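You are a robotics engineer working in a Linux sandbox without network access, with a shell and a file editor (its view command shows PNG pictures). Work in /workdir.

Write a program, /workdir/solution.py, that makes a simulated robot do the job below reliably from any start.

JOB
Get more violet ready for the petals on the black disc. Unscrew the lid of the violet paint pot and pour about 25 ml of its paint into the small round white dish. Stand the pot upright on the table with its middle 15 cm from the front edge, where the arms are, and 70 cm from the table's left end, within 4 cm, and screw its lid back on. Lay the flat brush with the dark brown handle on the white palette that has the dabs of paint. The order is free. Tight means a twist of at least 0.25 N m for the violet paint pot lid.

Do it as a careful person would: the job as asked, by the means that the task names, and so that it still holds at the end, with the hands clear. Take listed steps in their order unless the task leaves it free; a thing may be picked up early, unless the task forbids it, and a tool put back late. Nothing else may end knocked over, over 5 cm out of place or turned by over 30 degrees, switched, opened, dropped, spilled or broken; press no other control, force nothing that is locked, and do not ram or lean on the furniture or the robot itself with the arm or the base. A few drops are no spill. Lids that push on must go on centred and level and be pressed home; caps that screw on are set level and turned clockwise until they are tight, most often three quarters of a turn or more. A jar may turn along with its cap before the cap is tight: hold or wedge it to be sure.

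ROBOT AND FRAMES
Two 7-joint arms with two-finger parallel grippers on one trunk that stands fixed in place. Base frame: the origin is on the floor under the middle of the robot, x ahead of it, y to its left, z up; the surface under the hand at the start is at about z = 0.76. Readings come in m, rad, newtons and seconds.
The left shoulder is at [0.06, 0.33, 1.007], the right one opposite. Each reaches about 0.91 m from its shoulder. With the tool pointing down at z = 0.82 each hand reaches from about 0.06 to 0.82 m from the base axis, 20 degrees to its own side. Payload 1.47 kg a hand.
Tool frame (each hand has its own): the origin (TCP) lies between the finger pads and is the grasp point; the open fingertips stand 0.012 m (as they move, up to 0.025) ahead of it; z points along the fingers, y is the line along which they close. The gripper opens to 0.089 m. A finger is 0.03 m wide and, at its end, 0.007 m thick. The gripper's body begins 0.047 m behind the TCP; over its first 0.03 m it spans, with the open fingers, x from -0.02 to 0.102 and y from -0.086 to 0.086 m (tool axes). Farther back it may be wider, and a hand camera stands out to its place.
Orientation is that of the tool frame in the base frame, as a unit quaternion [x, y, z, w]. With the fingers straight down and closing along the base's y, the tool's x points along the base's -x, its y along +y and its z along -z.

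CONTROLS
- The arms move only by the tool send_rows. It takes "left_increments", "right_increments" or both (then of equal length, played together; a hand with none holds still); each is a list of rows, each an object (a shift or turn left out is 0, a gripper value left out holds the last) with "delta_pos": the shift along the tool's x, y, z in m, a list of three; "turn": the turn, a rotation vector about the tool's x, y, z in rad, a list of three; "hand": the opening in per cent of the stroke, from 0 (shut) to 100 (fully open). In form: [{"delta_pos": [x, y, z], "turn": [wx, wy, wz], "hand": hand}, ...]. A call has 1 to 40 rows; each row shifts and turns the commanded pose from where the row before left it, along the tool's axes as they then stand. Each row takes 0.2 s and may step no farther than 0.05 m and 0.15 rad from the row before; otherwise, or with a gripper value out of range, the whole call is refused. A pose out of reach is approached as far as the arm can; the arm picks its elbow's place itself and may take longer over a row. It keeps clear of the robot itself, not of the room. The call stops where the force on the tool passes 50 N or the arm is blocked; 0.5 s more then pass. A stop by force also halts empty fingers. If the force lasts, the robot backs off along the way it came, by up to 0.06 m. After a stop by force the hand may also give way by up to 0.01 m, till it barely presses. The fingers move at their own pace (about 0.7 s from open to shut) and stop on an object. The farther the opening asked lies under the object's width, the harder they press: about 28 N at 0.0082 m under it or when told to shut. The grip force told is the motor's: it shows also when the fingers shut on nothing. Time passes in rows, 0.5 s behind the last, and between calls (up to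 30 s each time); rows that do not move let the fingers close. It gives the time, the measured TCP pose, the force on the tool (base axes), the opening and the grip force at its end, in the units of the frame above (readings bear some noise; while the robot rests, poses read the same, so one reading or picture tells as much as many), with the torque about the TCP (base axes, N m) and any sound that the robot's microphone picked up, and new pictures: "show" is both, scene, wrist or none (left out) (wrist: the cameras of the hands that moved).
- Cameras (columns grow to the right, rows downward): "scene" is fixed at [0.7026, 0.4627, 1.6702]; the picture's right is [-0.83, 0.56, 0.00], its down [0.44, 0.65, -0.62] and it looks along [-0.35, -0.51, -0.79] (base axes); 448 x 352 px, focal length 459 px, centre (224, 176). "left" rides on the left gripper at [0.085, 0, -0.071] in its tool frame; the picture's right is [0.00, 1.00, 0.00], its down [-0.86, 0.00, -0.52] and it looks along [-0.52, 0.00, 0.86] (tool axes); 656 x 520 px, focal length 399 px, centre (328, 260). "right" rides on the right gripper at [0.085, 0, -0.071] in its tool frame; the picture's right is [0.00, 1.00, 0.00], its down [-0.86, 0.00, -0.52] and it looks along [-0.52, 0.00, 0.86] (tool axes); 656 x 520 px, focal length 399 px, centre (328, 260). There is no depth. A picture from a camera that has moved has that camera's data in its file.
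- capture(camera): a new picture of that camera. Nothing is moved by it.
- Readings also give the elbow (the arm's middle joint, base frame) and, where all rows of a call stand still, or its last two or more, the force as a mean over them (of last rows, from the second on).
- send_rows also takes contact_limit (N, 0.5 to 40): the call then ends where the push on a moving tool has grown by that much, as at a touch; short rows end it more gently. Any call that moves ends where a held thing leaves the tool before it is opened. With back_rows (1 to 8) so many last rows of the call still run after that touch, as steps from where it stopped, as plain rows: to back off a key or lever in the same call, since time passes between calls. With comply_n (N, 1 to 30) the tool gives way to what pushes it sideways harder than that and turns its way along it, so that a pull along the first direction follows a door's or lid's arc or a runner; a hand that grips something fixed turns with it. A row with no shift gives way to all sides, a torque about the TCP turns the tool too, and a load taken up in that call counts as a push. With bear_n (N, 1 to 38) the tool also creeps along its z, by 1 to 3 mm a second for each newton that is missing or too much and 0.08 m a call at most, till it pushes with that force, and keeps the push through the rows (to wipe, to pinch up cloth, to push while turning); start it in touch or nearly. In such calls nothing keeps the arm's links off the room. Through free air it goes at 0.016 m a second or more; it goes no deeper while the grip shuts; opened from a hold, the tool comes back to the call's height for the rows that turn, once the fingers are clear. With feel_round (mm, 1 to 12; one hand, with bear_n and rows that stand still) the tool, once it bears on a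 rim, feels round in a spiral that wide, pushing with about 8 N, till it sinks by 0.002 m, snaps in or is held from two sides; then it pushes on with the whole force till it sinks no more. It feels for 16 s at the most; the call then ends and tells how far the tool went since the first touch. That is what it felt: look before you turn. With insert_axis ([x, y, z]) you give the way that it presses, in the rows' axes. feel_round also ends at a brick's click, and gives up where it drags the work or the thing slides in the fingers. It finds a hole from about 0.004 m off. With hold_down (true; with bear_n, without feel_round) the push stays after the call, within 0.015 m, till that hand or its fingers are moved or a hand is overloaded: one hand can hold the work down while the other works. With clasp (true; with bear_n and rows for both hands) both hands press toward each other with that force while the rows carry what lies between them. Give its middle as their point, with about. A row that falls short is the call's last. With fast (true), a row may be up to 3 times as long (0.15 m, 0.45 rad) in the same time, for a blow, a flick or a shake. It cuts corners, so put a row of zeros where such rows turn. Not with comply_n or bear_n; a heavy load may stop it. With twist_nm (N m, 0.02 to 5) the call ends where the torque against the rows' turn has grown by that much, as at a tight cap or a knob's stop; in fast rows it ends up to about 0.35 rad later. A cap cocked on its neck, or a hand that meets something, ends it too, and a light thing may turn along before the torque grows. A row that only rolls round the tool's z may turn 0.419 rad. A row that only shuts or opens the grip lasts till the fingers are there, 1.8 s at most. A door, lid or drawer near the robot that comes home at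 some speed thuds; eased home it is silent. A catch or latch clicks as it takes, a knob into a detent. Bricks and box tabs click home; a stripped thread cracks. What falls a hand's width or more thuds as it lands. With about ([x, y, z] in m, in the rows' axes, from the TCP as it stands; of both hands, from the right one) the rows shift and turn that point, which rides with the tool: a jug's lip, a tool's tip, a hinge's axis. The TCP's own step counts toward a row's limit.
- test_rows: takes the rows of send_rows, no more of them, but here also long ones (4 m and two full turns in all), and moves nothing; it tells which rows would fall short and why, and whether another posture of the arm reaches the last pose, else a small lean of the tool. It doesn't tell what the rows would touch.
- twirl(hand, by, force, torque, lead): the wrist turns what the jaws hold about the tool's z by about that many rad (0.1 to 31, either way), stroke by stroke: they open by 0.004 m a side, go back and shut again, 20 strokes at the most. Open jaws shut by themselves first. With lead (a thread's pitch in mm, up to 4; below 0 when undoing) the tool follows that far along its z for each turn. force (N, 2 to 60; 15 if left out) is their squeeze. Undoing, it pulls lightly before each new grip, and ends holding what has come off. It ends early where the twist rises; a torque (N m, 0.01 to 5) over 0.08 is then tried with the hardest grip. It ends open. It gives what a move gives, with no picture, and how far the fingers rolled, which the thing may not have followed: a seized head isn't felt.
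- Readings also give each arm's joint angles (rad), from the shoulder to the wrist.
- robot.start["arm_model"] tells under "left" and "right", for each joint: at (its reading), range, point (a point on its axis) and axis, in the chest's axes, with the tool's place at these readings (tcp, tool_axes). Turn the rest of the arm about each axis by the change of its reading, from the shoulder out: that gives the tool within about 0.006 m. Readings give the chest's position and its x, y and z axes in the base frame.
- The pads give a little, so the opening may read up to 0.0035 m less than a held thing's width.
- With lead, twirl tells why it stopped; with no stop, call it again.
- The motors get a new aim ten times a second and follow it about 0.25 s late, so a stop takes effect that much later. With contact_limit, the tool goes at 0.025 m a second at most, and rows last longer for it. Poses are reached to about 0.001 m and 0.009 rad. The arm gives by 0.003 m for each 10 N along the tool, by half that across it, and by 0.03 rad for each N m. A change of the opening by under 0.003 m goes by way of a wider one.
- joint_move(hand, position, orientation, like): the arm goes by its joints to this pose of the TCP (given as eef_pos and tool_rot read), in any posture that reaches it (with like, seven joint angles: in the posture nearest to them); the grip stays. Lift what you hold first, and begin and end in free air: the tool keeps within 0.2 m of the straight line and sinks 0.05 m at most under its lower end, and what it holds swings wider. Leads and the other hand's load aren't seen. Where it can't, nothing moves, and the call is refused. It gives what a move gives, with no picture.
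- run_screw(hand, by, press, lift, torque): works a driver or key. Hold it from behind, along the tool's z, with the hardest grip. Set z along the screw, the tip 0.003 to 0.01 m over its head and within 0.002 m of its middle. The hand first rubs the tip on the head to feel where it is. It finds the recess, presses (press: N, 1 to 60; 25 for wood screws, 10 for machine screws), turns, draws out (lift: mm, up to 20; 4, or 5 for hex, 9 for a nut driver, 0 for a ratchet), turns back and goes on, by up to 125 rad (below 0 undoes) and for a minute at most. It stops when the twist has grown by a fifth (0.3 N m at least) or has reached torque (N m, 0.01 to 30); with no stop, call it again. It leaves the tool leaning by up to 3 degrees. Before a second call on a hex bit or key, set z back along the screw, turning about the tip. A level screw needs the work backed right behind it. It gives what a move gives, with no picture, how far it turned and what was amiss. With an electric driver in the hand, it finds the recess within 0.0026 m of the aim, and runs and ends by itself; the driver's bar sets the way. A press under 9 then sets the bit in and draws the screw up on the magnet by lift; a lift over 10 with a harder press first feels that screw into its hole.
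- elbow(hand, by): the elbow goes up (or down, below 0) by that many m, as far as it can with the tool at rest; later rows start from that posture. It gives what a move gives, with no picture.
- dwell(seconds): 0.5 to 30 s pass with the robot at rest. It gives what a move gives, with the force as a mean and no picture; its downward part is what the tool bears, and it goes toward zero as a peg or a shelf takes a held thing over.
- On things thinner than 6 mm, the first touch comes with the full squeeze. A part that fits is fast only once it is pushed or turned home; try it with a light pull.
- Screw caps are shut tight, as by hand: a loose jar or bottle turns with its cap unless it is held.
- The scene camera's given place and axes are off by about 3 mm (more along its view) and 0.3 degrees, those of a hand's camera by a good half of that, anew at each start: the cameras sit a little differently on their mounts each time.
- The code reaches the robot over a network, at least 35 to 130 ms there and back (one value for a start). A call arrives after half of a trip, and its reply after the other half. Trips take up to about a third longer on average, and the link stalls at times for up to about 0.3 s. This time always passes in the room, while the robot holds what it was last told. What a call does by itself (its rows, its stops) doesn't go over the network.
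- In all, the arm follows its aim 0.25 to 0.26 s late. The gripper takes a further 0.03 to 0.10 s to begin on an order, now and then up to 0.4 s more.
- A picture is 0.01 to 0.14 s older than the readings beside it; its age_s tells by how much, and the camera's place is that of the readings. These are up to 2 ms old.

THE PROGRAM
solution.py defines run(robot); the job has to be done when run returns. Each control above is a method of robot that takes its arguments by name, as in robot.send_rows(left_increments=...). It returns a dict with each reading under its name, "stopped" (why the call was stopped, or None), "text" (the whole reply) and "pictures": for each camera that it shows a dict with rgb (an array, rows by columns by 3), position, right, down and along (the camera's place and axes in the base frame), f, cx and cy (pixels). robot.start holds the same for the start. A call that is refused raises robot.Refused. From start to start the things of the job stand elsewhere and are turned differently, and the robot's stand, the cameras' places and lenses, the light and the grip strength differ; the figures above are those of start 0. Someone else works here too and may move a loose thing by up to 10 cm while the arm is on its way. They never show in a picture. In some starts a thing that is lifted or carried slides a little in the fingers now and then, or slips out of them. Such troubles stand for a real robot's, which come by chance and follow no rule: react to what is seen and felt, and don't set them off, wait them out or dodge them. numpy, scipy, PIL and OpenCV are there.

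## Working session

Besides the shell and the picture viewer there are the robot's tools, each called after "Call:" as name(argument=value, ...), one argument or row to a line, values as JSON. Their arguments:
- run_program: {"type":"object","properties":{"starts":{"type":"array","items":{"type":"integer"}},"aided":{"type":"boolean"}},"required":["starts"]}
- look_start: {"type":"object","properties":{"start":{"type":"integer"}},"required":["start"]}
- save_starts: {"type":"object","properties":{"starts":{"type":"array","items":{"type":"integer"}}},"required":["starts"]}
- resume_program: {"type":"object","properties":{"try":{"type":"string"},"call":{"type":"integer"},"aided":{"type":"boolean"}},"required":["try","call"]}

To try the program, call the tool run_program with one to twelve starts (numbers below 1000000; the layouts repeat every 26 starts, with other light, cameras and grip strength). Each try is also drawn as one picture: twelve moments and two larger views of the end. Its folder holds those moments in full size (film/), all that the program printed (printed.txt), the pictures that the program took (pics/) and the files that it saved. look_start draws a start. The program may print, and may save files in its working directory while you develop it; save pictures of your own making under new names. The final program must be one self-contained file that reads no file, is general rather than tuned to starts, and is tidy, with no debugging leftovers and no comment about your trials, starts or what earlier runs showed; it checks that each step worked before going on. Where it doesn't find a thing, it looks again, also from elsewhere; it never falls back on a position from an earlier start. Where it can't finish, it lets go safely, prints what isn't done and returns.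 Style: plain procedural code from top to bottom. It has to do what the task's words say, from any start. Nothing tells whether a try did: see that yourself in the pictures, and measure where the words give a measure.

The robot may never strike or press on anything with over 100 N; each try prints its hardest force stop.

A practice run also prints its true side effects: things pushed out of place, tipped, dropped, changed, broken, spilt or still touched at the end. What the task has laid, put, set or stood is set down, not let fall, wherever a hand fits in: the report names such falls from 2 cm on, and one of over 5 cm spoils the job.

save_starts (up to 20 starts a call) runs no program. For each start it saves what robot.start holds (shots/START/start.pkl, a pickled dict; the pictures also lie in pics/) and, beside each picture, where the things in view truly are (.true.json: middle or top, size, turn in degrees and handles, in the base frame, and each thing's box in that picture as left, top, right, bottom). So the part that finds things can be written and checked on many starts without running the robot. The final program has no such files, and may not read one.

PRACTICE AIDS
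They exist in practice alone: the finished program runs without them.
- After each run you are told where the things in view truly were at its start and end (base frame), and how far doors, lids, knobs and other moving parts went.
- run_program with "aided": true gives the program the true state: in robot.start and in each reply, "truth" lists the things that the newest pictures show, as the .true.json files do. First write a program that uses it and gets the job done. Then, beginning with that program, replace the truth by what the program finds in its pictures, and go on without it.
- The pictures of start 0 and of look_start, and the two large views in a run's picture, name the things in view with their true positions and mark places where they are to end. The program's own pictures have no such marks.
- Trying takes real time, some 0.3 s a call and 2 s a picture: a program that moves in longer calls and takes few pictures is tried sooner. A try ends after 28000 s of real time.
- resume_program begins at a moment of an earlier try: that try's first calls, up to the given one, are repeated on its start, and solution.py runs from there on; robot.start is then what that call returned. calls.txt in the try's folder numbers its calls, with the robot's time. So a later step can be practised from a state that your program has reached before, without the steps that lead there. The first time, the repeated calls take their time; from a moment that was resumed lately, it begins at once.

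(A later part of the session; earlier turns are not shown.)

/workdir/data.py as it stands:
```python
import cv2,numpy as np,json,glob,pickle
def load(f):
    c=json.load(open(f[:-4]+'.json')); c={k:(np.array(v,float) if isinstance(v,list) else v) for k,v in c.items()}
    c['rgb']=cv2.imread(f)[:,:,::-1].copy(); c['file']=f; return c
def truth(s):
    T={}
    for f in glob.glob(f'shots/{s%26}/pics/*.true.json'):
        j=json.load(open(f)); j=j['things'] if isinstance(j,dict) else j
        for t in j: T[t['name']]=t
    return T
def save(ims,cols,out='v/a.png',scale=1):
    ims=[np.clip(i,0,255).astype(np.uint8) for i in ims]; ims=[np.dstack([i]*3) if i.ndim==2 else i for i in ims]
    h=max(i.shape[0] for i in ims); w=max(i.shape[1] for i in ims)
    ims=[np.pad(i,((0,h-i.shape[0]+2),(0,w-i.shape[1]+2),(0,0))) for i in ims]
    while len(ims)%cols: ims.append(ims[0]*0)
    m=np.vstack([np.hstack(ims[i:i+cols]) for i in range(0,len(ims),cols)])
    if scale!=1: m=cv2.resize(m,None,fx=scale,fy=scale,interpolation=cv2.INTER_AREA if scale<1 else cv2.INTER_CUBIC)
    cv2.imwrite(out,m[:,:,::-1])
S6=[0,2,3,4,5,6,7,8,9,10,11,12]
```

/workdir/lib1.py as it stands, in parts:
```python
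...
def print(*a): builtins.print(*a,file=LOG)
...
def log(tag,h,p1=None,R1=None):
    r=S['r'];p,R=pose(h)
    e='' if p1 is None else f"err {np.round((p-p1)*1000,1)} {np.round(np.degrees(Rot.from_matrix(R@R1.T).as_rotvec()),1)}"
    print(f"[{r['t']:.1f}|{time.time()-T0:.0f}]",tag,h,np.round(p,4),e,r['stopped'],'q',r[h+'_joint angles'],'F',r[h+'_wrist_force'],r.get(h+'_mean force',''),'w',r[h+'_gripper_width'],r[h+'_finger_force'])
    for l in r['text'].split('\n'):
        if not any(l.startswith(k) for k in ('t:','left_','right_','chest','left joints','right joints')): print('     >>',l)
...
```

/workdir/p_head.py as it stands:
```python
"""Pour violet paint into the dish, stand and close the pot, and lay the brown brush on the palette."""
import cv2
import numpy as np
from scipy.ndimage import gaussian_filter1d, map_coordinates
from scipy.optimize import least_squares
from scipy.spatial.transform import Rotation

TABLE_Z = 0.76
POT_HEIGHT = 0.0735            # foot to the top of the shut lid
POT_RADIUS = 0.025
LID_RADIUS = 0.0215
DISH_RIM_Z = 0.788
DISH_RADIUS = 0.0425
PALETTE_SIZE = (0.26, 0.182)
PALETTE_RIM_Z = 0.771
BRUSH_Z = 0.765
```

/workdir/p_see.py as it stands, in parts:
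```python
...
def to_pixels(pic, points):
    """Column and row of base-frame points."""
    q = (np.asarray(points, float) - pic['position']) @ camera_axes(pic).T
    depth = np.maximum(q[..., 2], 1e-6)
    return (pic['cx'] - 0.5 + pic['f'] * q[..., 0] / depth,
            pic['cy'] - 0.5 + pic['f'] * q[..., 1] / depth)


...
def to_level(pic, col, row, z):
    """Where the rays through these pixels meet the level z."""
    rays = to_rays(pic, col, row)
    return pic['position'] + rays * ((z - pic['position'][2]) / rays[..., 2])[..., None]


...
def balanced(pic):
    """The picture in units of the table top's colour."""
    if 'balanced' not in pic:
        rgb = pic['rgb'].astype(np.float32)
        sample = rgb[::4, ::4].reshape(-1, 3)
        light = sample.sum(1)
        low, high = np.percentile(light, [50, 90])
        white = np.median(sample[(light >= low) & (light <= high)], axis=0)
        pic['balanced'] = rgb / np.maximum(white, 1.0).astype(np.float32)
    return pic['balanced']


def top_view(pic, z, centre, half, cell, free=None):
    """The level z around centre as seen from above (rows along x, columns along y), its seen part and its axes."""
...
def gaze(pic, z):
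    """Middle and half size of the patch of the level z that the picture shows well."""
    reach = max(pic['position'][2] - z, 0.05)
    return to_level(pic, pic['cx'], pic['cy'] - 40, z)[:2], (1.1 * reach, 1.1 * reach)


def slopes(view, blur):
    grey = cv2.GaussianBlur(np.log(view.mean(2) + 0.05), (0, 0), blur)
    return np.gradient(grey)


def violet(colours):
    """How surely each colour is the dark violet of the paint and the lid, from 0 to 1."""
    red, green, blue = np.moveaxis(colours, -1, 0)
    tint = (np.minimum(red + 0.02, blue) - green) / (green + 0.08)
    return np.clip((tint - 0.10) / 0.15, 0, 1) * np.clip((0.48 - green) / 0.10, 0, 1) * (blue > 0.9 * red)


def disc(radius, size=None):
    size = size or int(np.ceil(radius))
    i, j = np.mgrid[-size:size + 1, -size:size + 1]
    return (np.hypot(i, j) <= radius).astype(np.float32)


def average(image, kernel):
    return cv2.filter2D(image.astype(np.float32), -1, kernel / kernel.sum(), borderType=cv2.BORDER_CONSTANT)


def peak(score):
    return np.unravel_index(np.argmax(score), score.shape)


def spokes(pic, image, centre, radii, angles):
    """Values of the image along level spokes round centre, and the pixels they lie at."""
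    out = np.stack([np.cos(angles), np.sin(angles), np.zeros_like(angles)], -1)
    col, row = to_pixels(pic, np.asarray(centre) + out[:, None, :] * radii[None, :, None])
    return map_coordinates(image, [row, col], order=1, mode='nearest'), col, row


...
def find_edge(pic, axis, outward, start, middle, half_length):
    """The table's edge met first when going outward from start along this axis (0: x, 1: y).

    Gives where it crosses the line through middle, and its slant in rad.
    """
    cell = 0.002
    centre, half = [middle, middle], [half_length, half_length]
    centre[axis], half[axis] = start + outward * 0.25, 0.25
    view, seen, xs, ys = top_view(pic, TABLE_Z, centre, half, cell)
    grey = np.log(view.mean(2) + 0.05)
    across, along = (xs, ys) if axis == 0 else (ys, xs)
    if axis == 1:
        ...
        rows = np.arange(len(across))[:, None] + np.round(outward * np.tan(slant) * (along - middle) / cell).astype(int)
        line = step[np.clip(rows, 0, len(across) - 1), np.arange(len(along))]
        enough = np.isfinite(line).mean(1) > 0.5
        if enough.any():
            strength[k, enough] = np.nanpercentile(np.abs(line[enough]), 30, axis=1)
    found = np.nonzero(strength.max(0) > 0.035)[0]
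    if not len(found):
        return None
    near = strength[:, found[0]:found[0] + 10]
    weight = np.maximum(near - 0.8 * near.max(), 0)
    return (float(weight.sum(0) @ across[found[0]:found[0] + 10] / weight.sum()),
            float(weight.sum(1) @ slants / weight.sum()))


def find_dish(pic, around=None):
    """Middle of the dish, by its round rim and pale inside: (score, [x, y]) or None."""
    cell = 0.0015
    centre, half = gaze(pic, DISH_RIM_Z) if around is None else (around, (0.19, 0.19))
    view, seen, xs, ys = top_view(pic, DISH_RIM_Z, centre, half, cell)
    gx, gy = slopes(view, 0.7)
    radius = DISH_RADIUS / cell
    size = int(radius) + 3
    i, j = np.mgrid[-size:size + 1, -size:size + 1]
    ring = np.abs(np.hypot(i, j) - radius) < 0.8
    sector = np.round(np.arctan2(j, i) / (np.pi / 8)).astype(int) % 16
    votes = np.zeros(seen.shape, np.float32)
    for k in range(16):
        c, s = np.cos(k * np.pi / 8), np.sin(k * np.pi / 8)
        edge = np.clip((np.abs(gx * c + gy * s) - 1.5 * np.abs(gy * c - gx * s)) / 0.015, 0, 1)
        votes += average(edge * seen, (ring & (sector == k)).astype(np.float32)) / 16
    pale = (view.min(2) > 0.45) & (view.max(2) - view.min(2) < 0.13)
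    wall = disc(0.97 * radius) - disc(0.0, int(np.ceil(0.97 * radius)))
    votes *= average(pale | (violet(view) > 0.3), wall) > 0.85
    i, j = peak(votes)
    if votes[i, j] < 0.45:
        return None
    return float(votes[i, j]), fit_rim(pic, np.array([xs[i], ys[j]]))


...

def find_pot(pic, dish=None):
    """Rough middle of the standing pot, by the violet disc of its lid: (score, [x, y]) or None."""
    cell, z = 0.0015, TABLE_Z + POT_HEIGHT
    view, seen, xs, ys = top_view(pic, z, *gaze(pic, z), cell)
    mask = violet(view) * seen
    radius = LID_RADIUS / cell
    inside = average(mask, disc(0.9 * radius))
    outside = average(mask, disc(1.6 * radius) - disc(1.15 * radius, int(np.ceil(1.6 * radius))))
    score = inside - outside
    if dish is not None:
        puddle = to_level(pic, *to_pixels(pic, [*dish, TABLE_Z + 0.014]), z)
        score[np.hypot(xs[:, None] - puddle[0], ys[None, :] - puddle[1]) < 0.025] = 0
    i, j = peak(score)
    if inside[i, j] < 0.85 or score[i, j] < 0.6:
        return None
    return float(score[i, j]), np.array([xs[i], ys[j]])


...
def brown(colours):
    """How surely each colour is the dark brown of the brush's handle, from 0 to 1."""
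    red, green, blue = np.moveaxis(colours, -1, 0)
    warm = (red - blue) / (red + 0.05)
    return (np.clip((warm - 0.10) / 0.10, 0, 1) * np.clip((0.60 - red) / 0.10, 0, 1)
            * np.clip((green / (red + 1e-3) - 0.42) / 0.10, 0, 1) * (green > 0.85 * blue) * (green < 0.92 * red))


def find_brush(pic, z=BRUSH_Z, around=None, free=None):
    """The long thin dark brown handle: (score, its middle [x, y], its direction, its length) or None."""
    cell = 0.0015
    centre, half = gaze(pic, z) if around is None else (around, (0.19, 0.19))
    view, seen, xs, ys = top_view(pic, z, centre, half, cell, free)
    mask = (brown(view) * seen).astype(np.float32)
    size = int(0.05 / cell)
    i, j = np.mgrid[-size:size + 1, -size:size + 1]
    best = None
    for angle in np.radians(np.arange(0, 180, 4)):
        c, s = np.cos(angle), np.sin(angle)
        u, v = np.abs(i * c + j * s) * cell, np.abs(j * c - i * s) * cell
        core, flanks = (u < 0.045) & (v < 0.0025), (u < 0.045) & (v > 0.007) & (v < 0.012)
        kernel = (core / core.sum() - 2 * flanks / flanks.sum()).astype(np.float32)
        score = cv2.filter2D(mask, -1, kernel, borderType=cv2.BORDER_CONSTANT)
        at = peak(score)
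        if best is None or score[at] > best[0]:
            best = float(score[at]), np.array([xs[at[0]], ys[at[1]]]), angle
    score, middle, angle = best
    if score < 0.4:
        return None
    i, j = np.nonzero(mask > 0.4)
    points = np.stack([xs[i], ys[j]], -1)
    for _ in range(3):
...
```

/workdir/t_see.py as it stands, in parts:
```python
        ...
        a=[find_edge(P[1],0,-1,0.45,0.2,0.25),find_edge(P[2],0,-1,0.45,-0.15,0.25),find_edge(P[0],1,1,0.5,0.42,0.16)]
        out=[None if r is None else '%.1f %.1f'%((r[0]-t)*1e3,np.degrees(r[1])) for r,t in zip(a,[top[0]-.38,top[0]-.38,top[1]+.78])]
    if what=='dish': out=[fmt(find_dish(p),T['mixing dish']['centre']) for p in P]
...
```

```bash
cd /workdir; cat > t2.py <<'E'
from data import *
exec(open('p_head.py').read()+open('p_see.py').read())
ims=[]
fs=['runs/006_start4/pics/004_left.png','runs/006_start10/pics/005_left.png','runs/006_start2/pics/009_left.png','runs/007_start1/pics/077_left.png','runs/007_start8/pics/077_left.png','runs/007_start22/pics/074_left.png']
for f in fs: ims.append(load(f)['rgb'][80:480,150:510])
for f in fs: ims.append(violet(balanced(load(f)))[80:480,150:510]*255)
save(ims,6,scale=0.85)
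for s in (0,4,9,10):
    T=truth(s); c=load(f'runs/006_start{s}/pics/002_right.png'); b=balanced(c)
    def col(c,p):
        u,v=to_pixels(c,p); return np.round(balanced(c)[int(v+.5),int(u+.5)],2)
    C=np.array(T['brown flat brush']['centre']); d=np.array([np.cos(np.radians(121)),np.sin(np.radians(121)),0])
    top=np.array(T['craft table']['top'])
    print(s,[list(col(c,C+d*k)) for k in (-.05,-.02,.02)],'yellow',col(load(f'runs/006_start{s}/pics/001_left.png'),top+[-.05,.458,0.005]))
E
python3 t2.py | sed 's/np.float32//g'
```

```text
0 [[(0.45), (0.36), (0.33)], [(0.38), (0.3), (0.27)], [(0.31), (0.22), (0.19)]] yellow [0.99 0.79 0.28]
4 [[(0.45), (0.37), (0.33)], [(0.48), (0.39), (0.36)], [(0.4), (0.3), (0.26)]] yellow [0.88 0.71 0.27]
9 [[(0.41), (0.33), (0.29)], [(0.45), (0.36), (0.32)], [(0.44), (0.34), (0.3)]] yellow [0.84 0.78 0.66]
10 [[(0.5), (0.44), (0.38)], [(0.56), (0.47), (0.43)], [(0.56), (0.47), (0.42)]] yellow [0.86 0.69 0.25]
```

View /workdir/v/a.png

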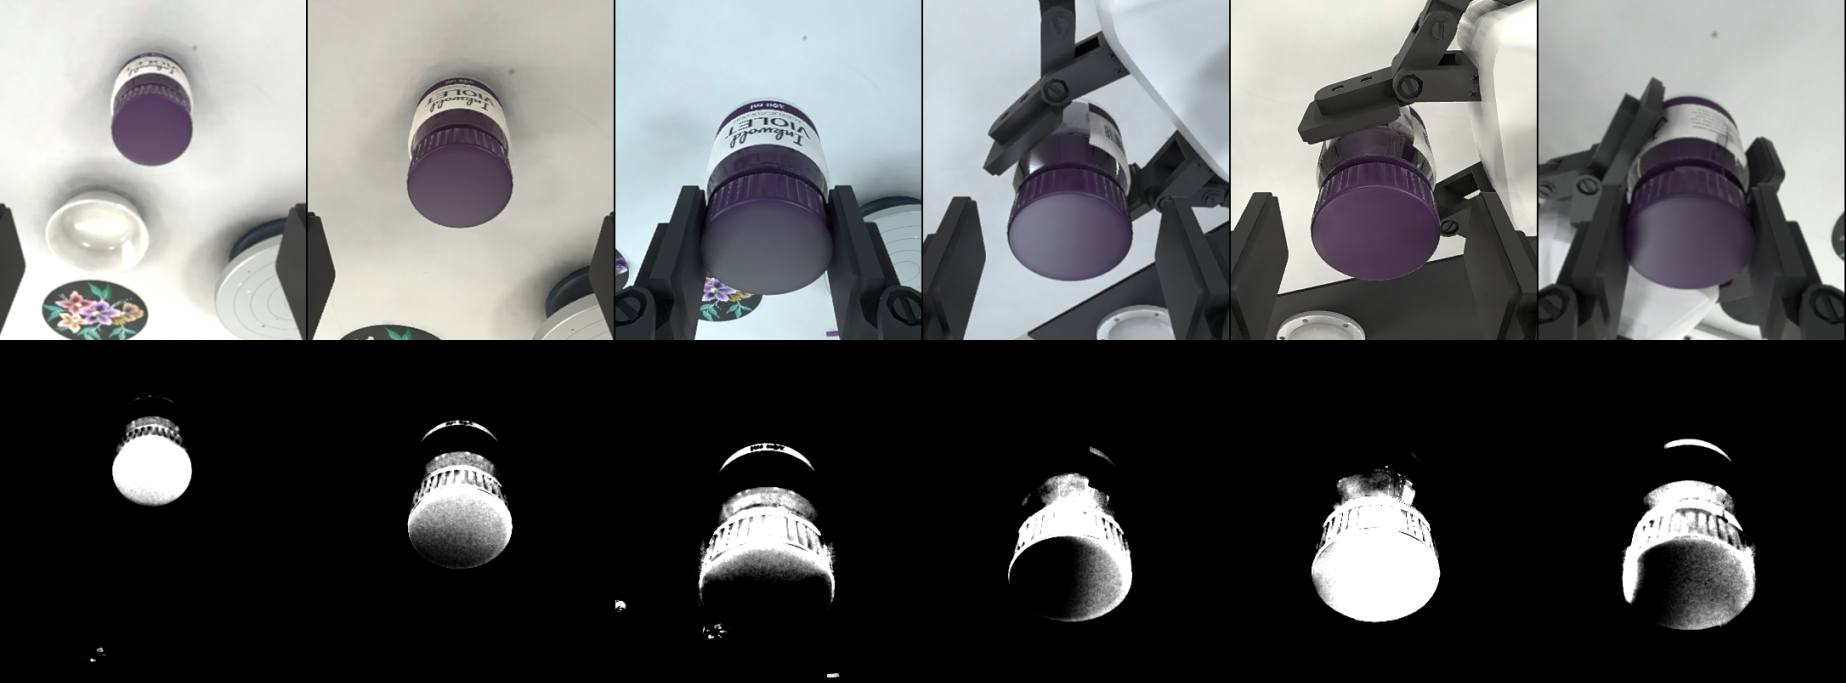

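```bash
cd /workdir; python3 - <<'E'
s=open('p_see.py').read()
a=s.index('def find_dish'); b=s.index('def find_pot')
s=s[:a]+'''def ring_votes(view, seen, radius, contrast):
    """For each cell, the share of a circle round it (radius in cells) that runs along an edge."""
    gx, gy = np.gradient(cv2.GaussianBlur(np.log(view + 0.05), (0, 0), 0.7), axis=(0, 1))
    size = int(radius) + 3
    i, j = np.mgrid[-size:size + 1, -size:size + 1]
    ring = np.abs(np.hypot(i, j) - radius) < 0.8
    sector = np.round(np.arctan2(j, i) / (np.pi / 8)).astype(int) % 8
    votes = np.zeros(seen.shape, np.float32)
    for k in range(8):
        c, s = np.cos(k * np.pi / 8), np.sin(k * np.pi / 8)
        edge = np.abs(gx * c + gy * s).mean(2) - 1.5 * np.abs(gy * c - gx * s).mean(2)
        votes += average(np.clip(edge / contrast, 0, 1) * seen, (ring & (sector == k)).astype(np.float32)) / 8
    return votes


def fit_circle(pic, centre, radius, band, free_level=False, falling=False):
    """Sharper centre [x, y, z] of a level circle of about this radius, from the edges within band of it."""
    image = cv2.GaussianBlur(np.log(balanced(pic) + 0.05), (0, 0), 0.7)
    angles, radii = np.arange(120) * np.pi / 60, radius + np.linspace(-band, band, 31)
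    centre = np.array(centre, float)
    for _ in range(2):
        change = 0
        for channel in range(3):
            values, col, row = spokes(pic, image[..., channel], centre, radii, angles)
            slope = gaussian_filter1d(values, 1.0, axis=1, order=1)
            change = change + (-slope if falling else np.abs(slope))
        at = change.argmax(1)
        good = (at > 0) & (at < len(radii) - 1) & (change.max(1) > 0.25 * np.median(change.max(1)))
        if good.sum() < 40:
            break
        col, row = col[good, at[good]], row[good, at[good]]

        def misfit(v):
            z, r = (v[2], radius) if free_level else (centre[2], v[2])
            return np.linalg.norm(to_level(pic, col, row, z)[:, :2] - v[:2], axis=1) - r

        fit = least_squares(misfit, [*centre[:2], centre[2] if free_level else radius],
                            loss='cauchy', f_scale=3e-4, x_scale=1e-3).x
        centre = fit if free_level else np.array([*fit[:2], centre[2]])
    return centre


def find_dish(pic, around=None):
    """Middle of the dish, by its round rim and pale inside: (score, [x, y]) or None."""
    cell = 0.0015
    centre, half = gaze(pic, DISH_RIM_Z) if around is None else (around, (0.19, 0.19))
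    view, seen, xs, ys = top_view(pic, DISH_RIM_Z, centre, half, cell)
    radius = DISH_RADIUS / cell
    pale = (view.min(2) > 0.45) & (view.max(2) - view.min(2) < 0.13)
    votes = ring_votes(view, seen, radius, 0.015) * (average(pale | (violet(view) > 0.3), disc(radius)) > 0.85)
    i, j = peak(votes)
    if votes[i, j] < 0.7:
        return None
    return float(votes[i, j]), fit_circle(pic, [xs[i], ys[j], DISH_RIM_Z], DISH_RADIUS, 0.0025, falling=True)[:2]


def find_lid_top(pic, guess, reach, rises=(0.0,)):
    """Middle [x, y, z] of the lid's top within reach of guess, at one of these heights over it, or None."""
    cell, best = 0.0006, None
    everywhere = np.ones(pic['rgb'].shape[:2], bool)
    for rise in rises:
        z = guess[2] + rise
        view, seen, xs, ys = top_view(pic, z, guess, [reach + LID_RADIUS + 0.003] * 2, cell, everywhere)
        red, green, blue = np.moveaxis(view, -1, 0)
        tinted = (np.minimum(red, blue) > green - 0.01) & (red + blue > 2.06 * green) & (green < 0.7)
        rough = np.hypot(*slopes(view, 1.0)) > 0.06
        face = disc(0.88 * LID_RADIUS / cell)
        votes = ring_votes(view, seen, LID_RADIUS / cell, 0.04) - 2 * average(rough, face)
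        votes *= (average(tinted, face) > 0.5) & (np.hypot(xs[:, None] - guess[0], ys[None, :] - guess[1]) <= reach)
        i, j = peak(votes)
        if best is None or votes[i, j] > best[0]:
            best = votes[i, j], [xs[i], ys[j], z]
    if best[0] < 0.5:
        return None
    return fit_circle(pic, best[1], LID_RADIUS, 0.0012, free_level=len(rises) > 1)


'''+s[b:]
s=s.replace("""    return np.clip((tint - 0.10) / 0.15, 0, 1) * np.clip((0.48 - green) / 0.10, 0, 1) * (blue > 0.9 * red)""",
"""    return np.clip((tint - 0.09) / 0.10, 0, 1) * np.clip((0.52 - green) / 0.08, 0, 1) * (blue > 0.9 * red)""")
s=s.replace("""    return (np.clip((warm - 0.10) / 0.10, 0, 1) * np.clip((0.60 - red) / 0.10, 0, 1)
            * np.clip((green / (red + 1e-3) - 0.42) / 0.10, 0, 1) * (green > 0.85 * blue) * (green < 0.92 * red))""",
"""    hue = (green - blue) / np.maximum(red - blue, 1e-3)
    return (np.clip((warm - 0.08) / 0.08, 0, 1) * np.clip((0.68 - red) / 0.08, 0, 1)
            * np.clip((0.62 - warm) / 0.10, 0, 1) * (hue > -0.05) * (hue < 0.62))""")
a=s.index("    near = strength[:, found[0]"); b=s.index('def ring_votes')
s=s[:a]+'''    slope, place = np.tan(slants[strength[:, found[0]].argmax()]), across[found[0]]
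    for _ in range(3):
        near = np.abs(across[:, None] - place - slope * (along - middle)) < 0.009
        weight = np.where(near, np.nan_to_num(step), 0) ** 2
        good = weight.max(0) > 0.03 ** 2
        if good.sum() < 20:
            return None
        slope, place = np.polyfit(along[good] - middle, across @ weight[:, good] / weight[:, good].sum(0), 1)
    return float(place), float(slope)


'''+s[b:]
s=s.replace("Gives where it crosses the line through middle, and its slant in rad.","Gives its place level with middle and its slope, or None.")
open('p_see.py','w').write(s)
t=open('t_see.py').read().replace('top[0]-.38,top[0]-.38,top[1]+.78','top[0]-.4,top[0]-.4,top[1]+.8')
open('t_see.py','w').write(t)
E
for w in edge dish pot brush; do echo == $w; python3 t_see.py $w | cut -c1-150; done
cat > t2.py <<'E'
from data import *
import time
exec(open('p_head.py').read()+open('p_see.py').read())
np.set_printoptions(precision=1,suppress=True)
for s in S6:
    T=np.array(truth(s)['violet paint pot']['centre']); T[2]=0.8335; out=[]
    for k in ('002','004','005','009'):
        c=load(f'runs/006_start{s}/pics/{k}_left.png')
        if k=='009': T=c['position']+[0.085,0,-0.071-0.0065]
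        for rises in ([(0.,)] if k in('002','004') else [(0.,),np.arange(-6,7,2)*1e-3]):
            r=find_lid_top(c,T+[0.003,-0.002,0],0.012,rises); out.append(None if r is None else (r-T)*1e3)
    print(s,*out)
E
python3 t2.py
```

```text
== edge
0 -5.2 -0.8 | -5.0 0.6 | -1.1 -0.1 1.2s
2 -4.1 -0.7 | -1.1 -0.4 | -0.7 0.3 1.2s
3 -7.0 -0.8 | -6.0 0.2 | -0.6 0.0 1.3s
4 -6.5 -0.7 | -3.7 0.5 | -2.5 0.2 1.3s
5 -2.2 -0.6 | -2.4 -0.1 | 1.2 -0.0 1.3s
6 -4.8 -0.8 | -5.7 0.6 | 0.2 0.2 1.3s
7 -6.6 -0.6 | -5.6 0.4 | -1.1 -0.0 1.3s
8 -7.5 -0.8 | -3.3 0.5 | -1.8 0.0 1.3s
9 0.4 -0.8 | -5.9 0.3 | 3.3 -0.0 1.3s
10 -1.8 -0.3 | -3.5 -0.3 | 0.5 0.1 1.2s
11 -3.1 -0.9 | -5.5 0.3 | 0.6 0.2 1.2s
12 -7.1 -0.9 | -4.5 0.6 | -3.5 0.0 1.3s
== dish
0    -    | 0.91 [-0.1  1. ] | 0.92 [ 0.9 -1. ] |    -    2.9s
2    -    |    -    | 0.98 [-0.3  1.7] |    -    2.7s
3    -    | 0.79 [ 0.3 20.8] | 0.94 [-0.2 -0.5] |    -    2.7s
4    -    | 0.82 [-2.   1.6] |    -    |    -    2.6s
5    -    | 0.96 [-0.2  2.4] | 0.94 [-1.5  0.8] |    -    2.4s
6    -    |    -    | 0.96 [-0.9  0.3] |    -    2.5s
7    -    | 0.93 [-1.4 -0.8] | 0.97 [-0.4 -1. ] |    -    2.4s
8    -    | 0.93 [-1.3 -4.2] | 0.98 [ 1.2 -1.5] |    -    2.4s
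9    -    | 0.97 [5.4 2.7] | 0.97 [-0.6 -0.1] |    -    2.4s
10    -    |    -    | 0.94 [-1.9 -0.7] |    -    2.3s
11    -    |    -    | 0.95 [-0.1  1.1] |    -    2.2s
12    -    | 0.89 [-4.9 -1.9] |    -    | 0.97 [ 1.3 -2.8] 2.3s
== pot
0    -    | 0.98 [-2.7 -1.3] |    -    |    -    0.2s
2    -    | 0.95 [-6.5  1.5] |    -    |    -    0.3s
3    -    | 0.99 [-3.7  1.7] | 0.80 [ -7.5 -13.2] |    -    0.3s
4    -    | 1.00 [-4.5  1.1] | 0.97 [ -7.1 -18.5] |    -    0.3s
5    -    | 0.96 [-5.7  2.1] |    -    |    -    0.2s
6    -    | 0.99 [-2.7  0.7] | 0.94 [ -8.2 -19.4] |    -    0.2s
7    -    | 0.99 [-3.5 -2.7] |    -    |    -    0.3s
8    -    | 0.99 [-5.  -1.9] | 0.83 [ -7.2 -17.6] |    -    0.3s
9    -    | 0.99 [ 1.1 -1.9] |    -    |    -    0.2s
10    -    | 0.96 [-4.9  1.9] |    -    |    -    0.2s
11    -    | 0.99 [-2.9  1. ] | 0.96 [ -7.3 -19.8] |    -    0.3s
12    -    | 0.99 [-5.6 -0.3] | 0.82 [ -6.2 -17.8] |    -    0.3s
== brush
0 0.98 [-141.2  722.8] a53.6 l0.111 |    -    | 0.95 [ 21.  -30.3] a-0.3 l0.088 | 1.00 [ 10.1 -13.4] a-0.7 l0.124 5.5s
2 0.66 [-141.3  722.2] a53.7 l0.113 |    -    | 0.98 [  5.3 -11.3] a-0.7 l0.117 | 0.98 [  7.1 -13. ] a-0.4 l0.121 5.4s
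3 0.93 [-140.8  721.4] a53.5 l0.112 |    -    | 0.99 [ 11.6 -12.9] a-0.4 l0.122 | 0.99 [  9.6 -13.9] a-0.3 l0.123 5.3s
4 0.98 [-140.4  720.7] a54.0 l0.111 |    -    | 0.98 [ 10.1 -13.9] a-0.3 l0.120 | 1.00 [  9.9 -13.5] a-0.5 l0.123 5.8s
5 0.97 [-142.   723.9] a53.7 l0.113 |    -    | 0.86 [  7.1 -11.2] a-0.7 l0.117 | 1.00 [  7.9 -12.6] a-0.3 l0.122 6.3s
6 0.98 [-140.5  723.7] a53.9 l0.112 |    -    | 0.94 [  7.2 -13.9] a-0.6 l0.120 | 1.00 [  7.4 -12.9] a-0.6 l0.123 5.6s
7 0.98 [-138.8  722.3] a53.8 l0.113 |    -    | 0.91 [ 16.2 -28.2] a0.1 l0.090 | 0.99 [  8.4 -14. ] a-0.6 l0.123 5.9s
8 0.81 [-137.8  720.3] a53.5 l0.113 |    -    | 0.98 [  9.2 -15. ] a-0.4 l0.120 | 0.99 [  9.7 -15.3] a-0.3 l0.122 6.0s
9 1.00 [-140.2  727.3] a54.0 l0.111 |    -    | 0.92 [ 18.1 -26.9] a0.2 l0.086 | 0.99 [  7.9 -12.4] a-0.5 l0.122 5.9s
10 0.75 [-141.2  722.3] a53.5 l0.111 |    -    | 0.96 [  5.6 -15.7] a-1.2 l0.121 | 0.99 [  6.6 -15.2] a-0.9 l0.122 5.7s
11 0.99 [-142.8  724.6] a53.8 l0.111 |    -    | 0.99 [  7.8 -12.2] a-0.6 l0.122 | 1.00 [  7.9 -12.6] a-0.4 l0.123 5.6s
12 0.83 [-142.9  719.6] a53.5 l0.112 |    -    | 0.99 [  9.1 -17.1] a-0.8 l0.120 | 1.00 [  8.8 -16.2] a-0.7 l0.121 5.1s
0 [-0.1  0.3  0. ] [-0.4  0.8  0. ] [-0.3  0.8  0. ] [ 0.2  0.8 -0.7] [ 1.3 -0.2  0. ] [ 3.3 -0.2 -1.3]
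2 [-1.9  0.9  0. ] [-2.5 -0.2  0. ] [-2.4 -0.3  0. ] [-2.9 -0.3  0.7] [-1.2 -0.2  0. ] [-2.3 -0.2  1. ]
3 [-0.9  0.   0. ] [-2.   0.1  0. ] [-2.3  0.   0. ] [-3.9 -0.   2.1] [-1.   0.5  0. ] [-0.9  0.5  0.3]
4 [-2.1  1.4  0. ] [-2.7  0.3  0. ] [-3.3  0.2  0. ] [-1.8  0.2 -1.9] [-3.1 -0.8  0. ] [ 0.6 -0.3 -3.5]
5 [-0.8  1.6  0. ] [-0.8  1.8  0. ] [-0.7  1.8  0. ] [-0.1  1.8 -0.6] [1.5 1.5 0. ] [ 3.6  1.6 -1.5]
6 [-0.7  0.4  0. ] [-0.  -0.4  0. ] [-0.5 -0.1  0. ] [ 0.2 -0.1 -0.9] [ 1.3 -1.2  0. ] [ 2.9 -1.1 -1.1]
7 [-1.3 -0.9  0. ] [-1.1 -0.6  0. ] [-0.9 -0.7  0. ] [-1.5 -0.7  0.9] [-2.  -1.8  0. ] [ 0.9 -1.7 -2.4]
8 [-1.5 -2.2  0. ] [-1.7 -1.6  0. ] [-1.6 -1.5  0. ] [-2.9 -1.4  1.8] [-2.5 -2.   0. ] [-0.1 -2.  -1.6]
9 [ 4.  -0.1  0. ] [ 3.2 -0.4  0. ] [ 2.9 -0.2  0. ] [ 4.2 -0.2 -1.6] [ 1.3 -1.8  0. ] [ 4.4 -1.4 -2.9]
10 [-0.2  0.7  0. ] [-0.6  0.7  0. ] [-0.4  0.7  0. ] [-1.6  0.7  1.6] [0.2 0.6 0. ] [0.4 0.6 0.2]
11 [-0.2  1.4  0. ] [-0.1  0.6  0. ] [0.2 0.7 0. ] [ 2.2  0.7 -2.5] [1.5 1.  0. ] [ 4.6  1.3 -2.5]
12 [-3.  -1.5  0. ] [-2.7 -1.6  0. ] [-3.1 -1.8  0. ] [-2.  -1.8 -1.5] None [ 2.3 -1.5 -3.7]
```

```bash
cd /workdir; cat > t2.py <<'E'
from data import *
exec(open('p_head.py').read()+open('p_see.py').read())
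ims=[]
for s,k,y in ((3,'002_left',0.2),(3,'001_right',-0.15),(5,'002_left',0.2),(5,'001_right',-0.15)):
    c=load(f'runs/006_start{s}/pics/{k}.png'); c['opening']=0.088
    v,seen,xs,ys=top_view(c,0.76,(0.2,y),(0.08,0.3),0.001); v=v*200
    f=truth(s)['craft table']['top'][0]-0.4
    v[np.argmin(abs(xs-f)),::6]=(255,0,0); ims.append(v)
c=load(f'runs/006_start0/pics/001_left.png'); c['opening']=0.088
v,seen,xs,ys=top_view(c,0.765,(0.55,0.6),(0.08,0.3),0.001); ims+= [v*200,brown(v)*255]
save(ims,2,scale=1.4)
E
python3 t2.py
```

```text
(no output)
```

View /workdir/v/a.png

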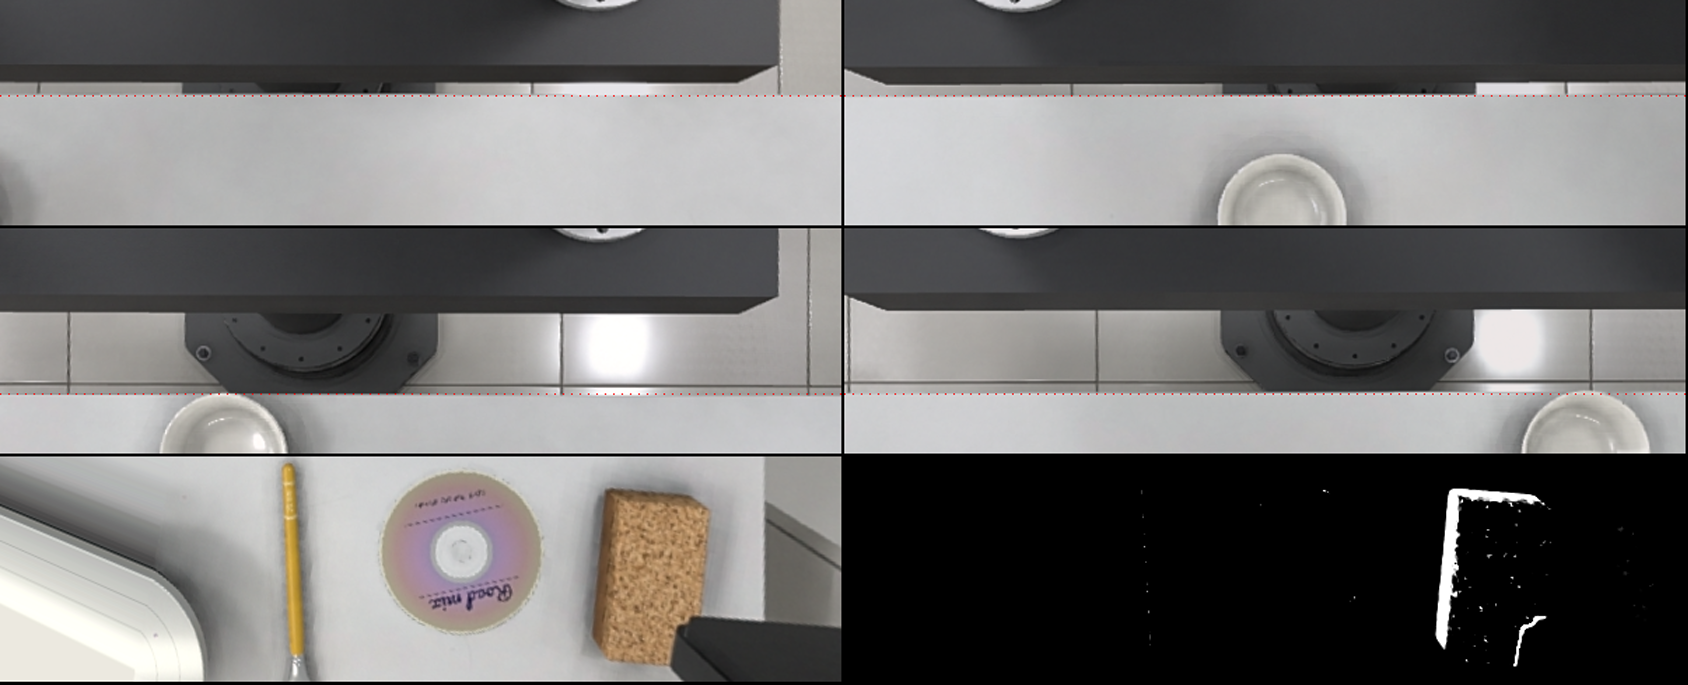

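```bash
cd /workdir; python3 - <<'E'
s=open('p_see.py').read()
a=s.index("    slope, place = np.tan(slants"); b=s.index('def ring_votes')
s=s[:a]+'''    slope, place = np.tan(slants[strength[:, found[0]].argmax()]), across[found[0]]
    for _ in range(3):
        steps = (np.abs(across[:, None] - place - slope * (along - middle)) < 0.012) & (np.abs(step) > 0.035)
        good = steps.any(0)
        if good.sum() < 20:
            return None
        first = across[steps.argmax(0)[good]] + outward * 2 * cell
        place, slope = least_squares(lambda v: v[0] + v[1] * (along[good] - middle) - first, [place, slope],
                                     loss='cauchy', f_scale=cell).x
    return float(place), float(slope)


'''+s[b:]
s=s.replace("""        kernel = (core / core.sum() - 2 * flanks / flanks.sum()).astype(np.float32)
        score = cv2.filter2D(mask, -1, kernel, borderType=cv2.BORDER_CONSTANT)
""","""        score = average(mask, core.astype(np.float32)) - 2 * average(warm, flanks.astype(np.float32))
""")
s=s.replace("""    size = int(0.05 / cell)
""","""    warm = view[..., 0] > 1.2 * view[..., 2] + 0.02
    size = int(0.05 / cell)
""")
s+='''

def paint_in_dish(pic, dish):
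    """Millilitres of paint in the dish: by its level under the rim, or by its spread while it is a puddle."""
    green = cv2.GaussianBlur(balanced(pic)[..., 1], (0, 0), 0.5)
    away = np.arctan2(*(dish - pic['position'][:2])[::-1])
    angles, radii = away + np.radians(np.arange(-95, 96, 2.5)), np.linspace(0.024, 0.044, 101)
    values, col, row = spokes(pic, green, [*dish, DISH_RIM_Z - FULL_DEPTH], radii, angles)
    wall = np.percentile(values[:, 65:80], 60)
    edge = []
    for value, c, r in zip(values - (wall + 0.15) / 2, col, row):
        rises = [k for k in np.nonzero((value[:-11] < 0) & (value[1:-10] >= 0))[0] if (value[k + 1:k + 11] > 0).all()]
        if rises:
            k = rises[-1] + value[rises[-1]] / (value[rises[-1]] - value[rises[-1] + 1])
            edge.append([np.interp(k, np.arange(len(c)), c), np.interp(k, np.arange(len(r)), r)])
    if len(edge) > 30:
        col, row = np.transpose(edge)

        def misfit(v):
            reach = np.linalg.norm(to_level(pic, col, row, DISH_RIM_Z - v[0])[:, :2] - dish, axis=1)
            return reach - v[1]

        fit = least_squares(misfit, [FULL_DEPTH, FULL_RADIUS], loss='cauchy', f_scale=2e-4, x_scale=1e-3)
        depth, radius = fit.x
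        if DBG: DBG.append((depth*1e3,radius*1e3,np.median(np.abs(fit.fun))*1e3,len(edge)))
        if np.median(np.abs(fit.fun)) < 3e-4 and abs(radius - FULL_RADIUS + WALL_FLARE * (depth - FULL_DEPTH)) < 0.001:
            return PAINT_ML + (FULL_DEPTH - depth) * np.pi * radius ** 2 * 1e6, True
    cell = 0.0005
    view, _, xs, ys = top_view(pic, PUDDLE_Z, dish, (0.04, 0.04), cell)
    dark = (view[..., 1] < 0.42) & (np.hypot(xs[:, None] - dish[0], ys[None, :] - dish[1]) < 0.033)
    return dark.sum() * cell ** 2 * PUDDLE_THICKNESS * 1e6, False
'''
open('p_see.py','w').write(s)
open('p_head.py','a').write('''PAINT_ML = 25.0
FULL_DEPTH = 0.0142            # from the dish's rim down to the level of that much paint
FULL_RADIUS = 0.0344           # the dish's inner radius at that level
WALL_FLARE = 0.36
PUDDLE_Z = 0.768
PUDDLE_THICKNESS = 0.0055
DBG=[0]
''')
E
python3 t_see.py edge | cut -c1-50; python3 t_see.py brush | cut -c1-20 | tr '\n' ' '; echo
cat > t2.py <<'E'
from data import *
exec(open('p_head.py').read()+open('p_see.py').read())
np.set_printoptions(precision=2,suppress=True)
for run,ref in (('007_start6',15.01),('007_start1',13.96),('007_start22',13.42),('007_start8',12.53),('008_start1',0),('008_start6',16.34),('008_start8',14.07),('008_start22',9.96)):
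    D=np.array(truth(int(run.split('start')[1]))['mixing dish']['centre'][:2]); out=[]
    for f in sorted(glob.glob(f'runs/{run}/pics/*left.png')):
        c=load(f)
        if abs(c['position'][1]-D[1]-0.171)>0.01 or abs(c['position'][0]-D[0])>0.01: continue
        r=find_dish(c,D)
        DBG[:]=[0]
        if r is None: out.append('nodish'); continue
        v,ok=paint_in_dish(c,r[1]); out.append('%.2f:%.1f%s'%(r[0],v,'' if ok else '?')+(' (%.1f %.1f %.2f %d)'%DBG[-1] if len(DBG)>1 and not ok else ''))
    print(run,'ref %.1f'%(25+(14.2-ref)*3.75),*out,np.array(DBG[-1]))
E
python3 t2.py
```

```text
0 0.6 0.2 | -0.0 -0.0 | -2.0 -0.0 1.0s
2 -1.5 -0.3 | 0.0 -0.0 | -1.5 0.3 1.2s
3 -1.1 0.2 | -0.7 -0.3 | -1.0 -0.5 1.3s
4 -0.4 -0.2 | 1.9 -0.0 | -4.1 -0.0 1.1s
5 0.5 0.1 | -1.7 -0.1 | 0.4 -0.5 0.9s
6 0.2 -0.1 | -0.1 -0.1 | -0.0 -0.0 1.1s
7 -1.6 0.2 | -0.0 -0.0 | -2.0 -0.0 1.3s
8 -2.0 -0.0 | 2.0 -0.0 | -2.0 -0.0 1.2s
9 6.1 -0.0 | -0.4 -0.2 | 2.0 -0.1 1.2s
10 -0.0 -0.0 | -2.0 -0.0 | -0.1 -0.1 1.2s
11 3.1 -0.3 | -0.1 -0.1 | 0.0 0.0 1.2s
12 -1.5 -0.1 | 1.3 0.3 | -4.0 -0.0 1.2s
0    -    |    -     2    -    |    -     3    -    |    -     4    -    |    -     5    -    |    -     6    -    |    -     7    -    |    -     8    -    |    -     9    -    |    -     10    -    |    -    11    -    |    -    12    -    |    -    
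007_start6 ref 22.0 0.84:0.0? 0.82:11.3? (12.8 31.2 0.90 77) 0.81:16.6? (15.8 32.9 0.34 77) 0.83:10.7? (2.1 29.7 2.24 51) 0.81:16.9? (17.8 34.3 0.48 77) 0.84:9.9? (14.6 34.8 4.79 52) 0.84:9.9? (15.9 33.3 4.09 54) 0.83:9.8? (11.9 31.4 3.39 53) 0.87:10.8? (-7.9 28.8 0.66 43) [-7.9  28.81  0.66 43.  ]
007_start1 ref 25.9 0.83:0.7? 0.80:7.5? 0.87:11.2? (14.3 28.8 3.39 67) 0.87:11.1? (26.3 35.1 1.83 67) 0.86:11.2? (39.2 44.0 3.36 69) 0.88:11.3? (-10.0 28.8 1.56 67) 0.88:11.3? (5.2 28.2 4.69 66) 0.89:11.1? (18.7 31.8 3.71 62) 0.91:12.0? (-7.2 29.0 0.41 40) [-7.18 29.01  0.41 40.  ]
007_start22 ref 27.9 0.93:0.0? 0.83:14.5? (7.3 30.8 0.50 72) 0.88:11.4? (-9.2 29.5 1.19 54) 0.88:11.5? (-4.0 30.5 2.86 43) 0.89:11.3? (-13.6 28.7 1.97 43) 0.89:11.3? (2.2 30.6 3.96 52) 0.89:11.3? (2.6 30.1 4.98 53) 0.90:11.2? (2.8 30.3 4.35 43) 0.92:12.2? (-9.0 28.0 2.13 36) [-8.99 28.    2.13 36.  ]
007_start8 ref 31.3 0.86:0.0? 0.87:11.3? (9.0 27.7 2.86 47) 0.86:11.4? (4.2 32.2 2.80 31) 0.89:11.6? (-14.3 29.2 0.26 33) 0.87:11.4? (6.1 31.4 2.58 34) 0.89:11.6? (-21.5 31.1 1.41 35) 0.89:11.5? (-0.1 28.6 3.29 33) 0.90:11.6? (-15.0 30.3 0.36 33) 0.93:11.7? (-10.5 29.3 0.68 40) [-10.46  29.25   0.68  40.  ]
008_start1 ref 78.2 0.85:0.0? 0.78:9.7? (15.4 25.3 0.68 74) 0.77:12.0? (13.3 26.4 2.07 76) 0.77:13.0? (13.9 27.4 1.43 63) 0.76:13.7? (14.8 26.1 1.81 66) 0.82:14.3? (15.4 27.8 0.98 57) [15.38 27.83  0.98 57.  ]
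008_start6 ref 17.0 0.81:0.1? 0.79:14.3? (15.5 32.3 0.83 77) 0.79:9.4? (-12.0 26.0 0.47 35) 0.80:9.1? (-1.0 24.9 2.40 41) 0.79:8.8? (-19.2 28.1 0.63 35) 0.84:10.8? (-11.8 27.0 2.79 52) [-11.82  27.01   2.79  52.  ]
008_start8 ref 25.5 0.87:0.0? 0.85:11.4? (-12.5 27.0 0.30 37) 0.85:11.4? (15.0 34.2 3.94 44) 0.86:11.6? (-14.3 30.1 0.26 36) 0.86:11.4? (-14.1 27.7 1.57 34) 0.92:11.8? (-11.1 29.2 0.53 39) [-11.14  29.2    0.53  39.  ]
008_start22 ref 40.9 0.92:0.0? 0.90:11.7? (-9.1 30.3 1.24 43) 0.89:11.7? (6.4 29.6 4.07 47) 0.91:12.2? (13.4 34.1 4.69 43) 0.91:12.3? (-13.7 30.2 0.82 47) 0.91:13.0? (-5.6 28.7 2.58 45) [-5.57 28.66  2.58 45.  ]
```

```bash
cd /workdir; cat > t3.py <<'E'
from data import *
exec(open('p_head.py').read()+open('p_see.py').read())
np.set_printoptions(precision=2,suppress=True)
ims=[]
for run in ('007_start6','007_start1','008_start1','008_start8'):
    D=np.array(truth(int(run.split('start')[1]))['mixing dish']['centre'][:2])
    fs=[f for f in sorted(glob.glob(f'runs/{run}/pics/*left.png')) if np.abs(load(f)['position'][:2]-D-[0,0.171]).max()<0.01]
    for f in (fs[0],fs[3],fs[-1]):
        c=load(f); r=find_dish(c,D); print((r[1]-D)*1e3,end=' ')
        im=cv2.resize(c['rgb'][150:300,245:415],None,fx=3,fy=3,interpolation=cv2.INTER_CUBIC)
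        a=np.linspace(0,6.28,40)
        for z,rad in ((DISH_RIM_Z,DISH_RADIUS),(DISH_RIM_Z-FULL_DEPTH,FULL_RADIUS)):
            u,v=to_pixels(c,np.c_[r[1][0]+rad*np.cos(a),r[1][1]+rad*np.sin(a),z+0*a])
            for x,y in zip(u,v): cv2.circle(im,(int((x-245+.5)*3),int((y-150+.5)*3)),1,(255,0,0),-1)
        ims.append(im)
save(ims,4,scale=0.9)
E
python3 t3.py
```

```text
[-0.59  0.5 ] [ 0.5 20. ] [-1. 20.] [-2.5 18.5] [-2.5 18.5] [-2.5 17. ] [-2.74 -0.92] [-2.77 -1.3 ] [-2.7  -1.14] [-2.35  1.81] [-2.5 21.5] [-1.7  21.79] 
```

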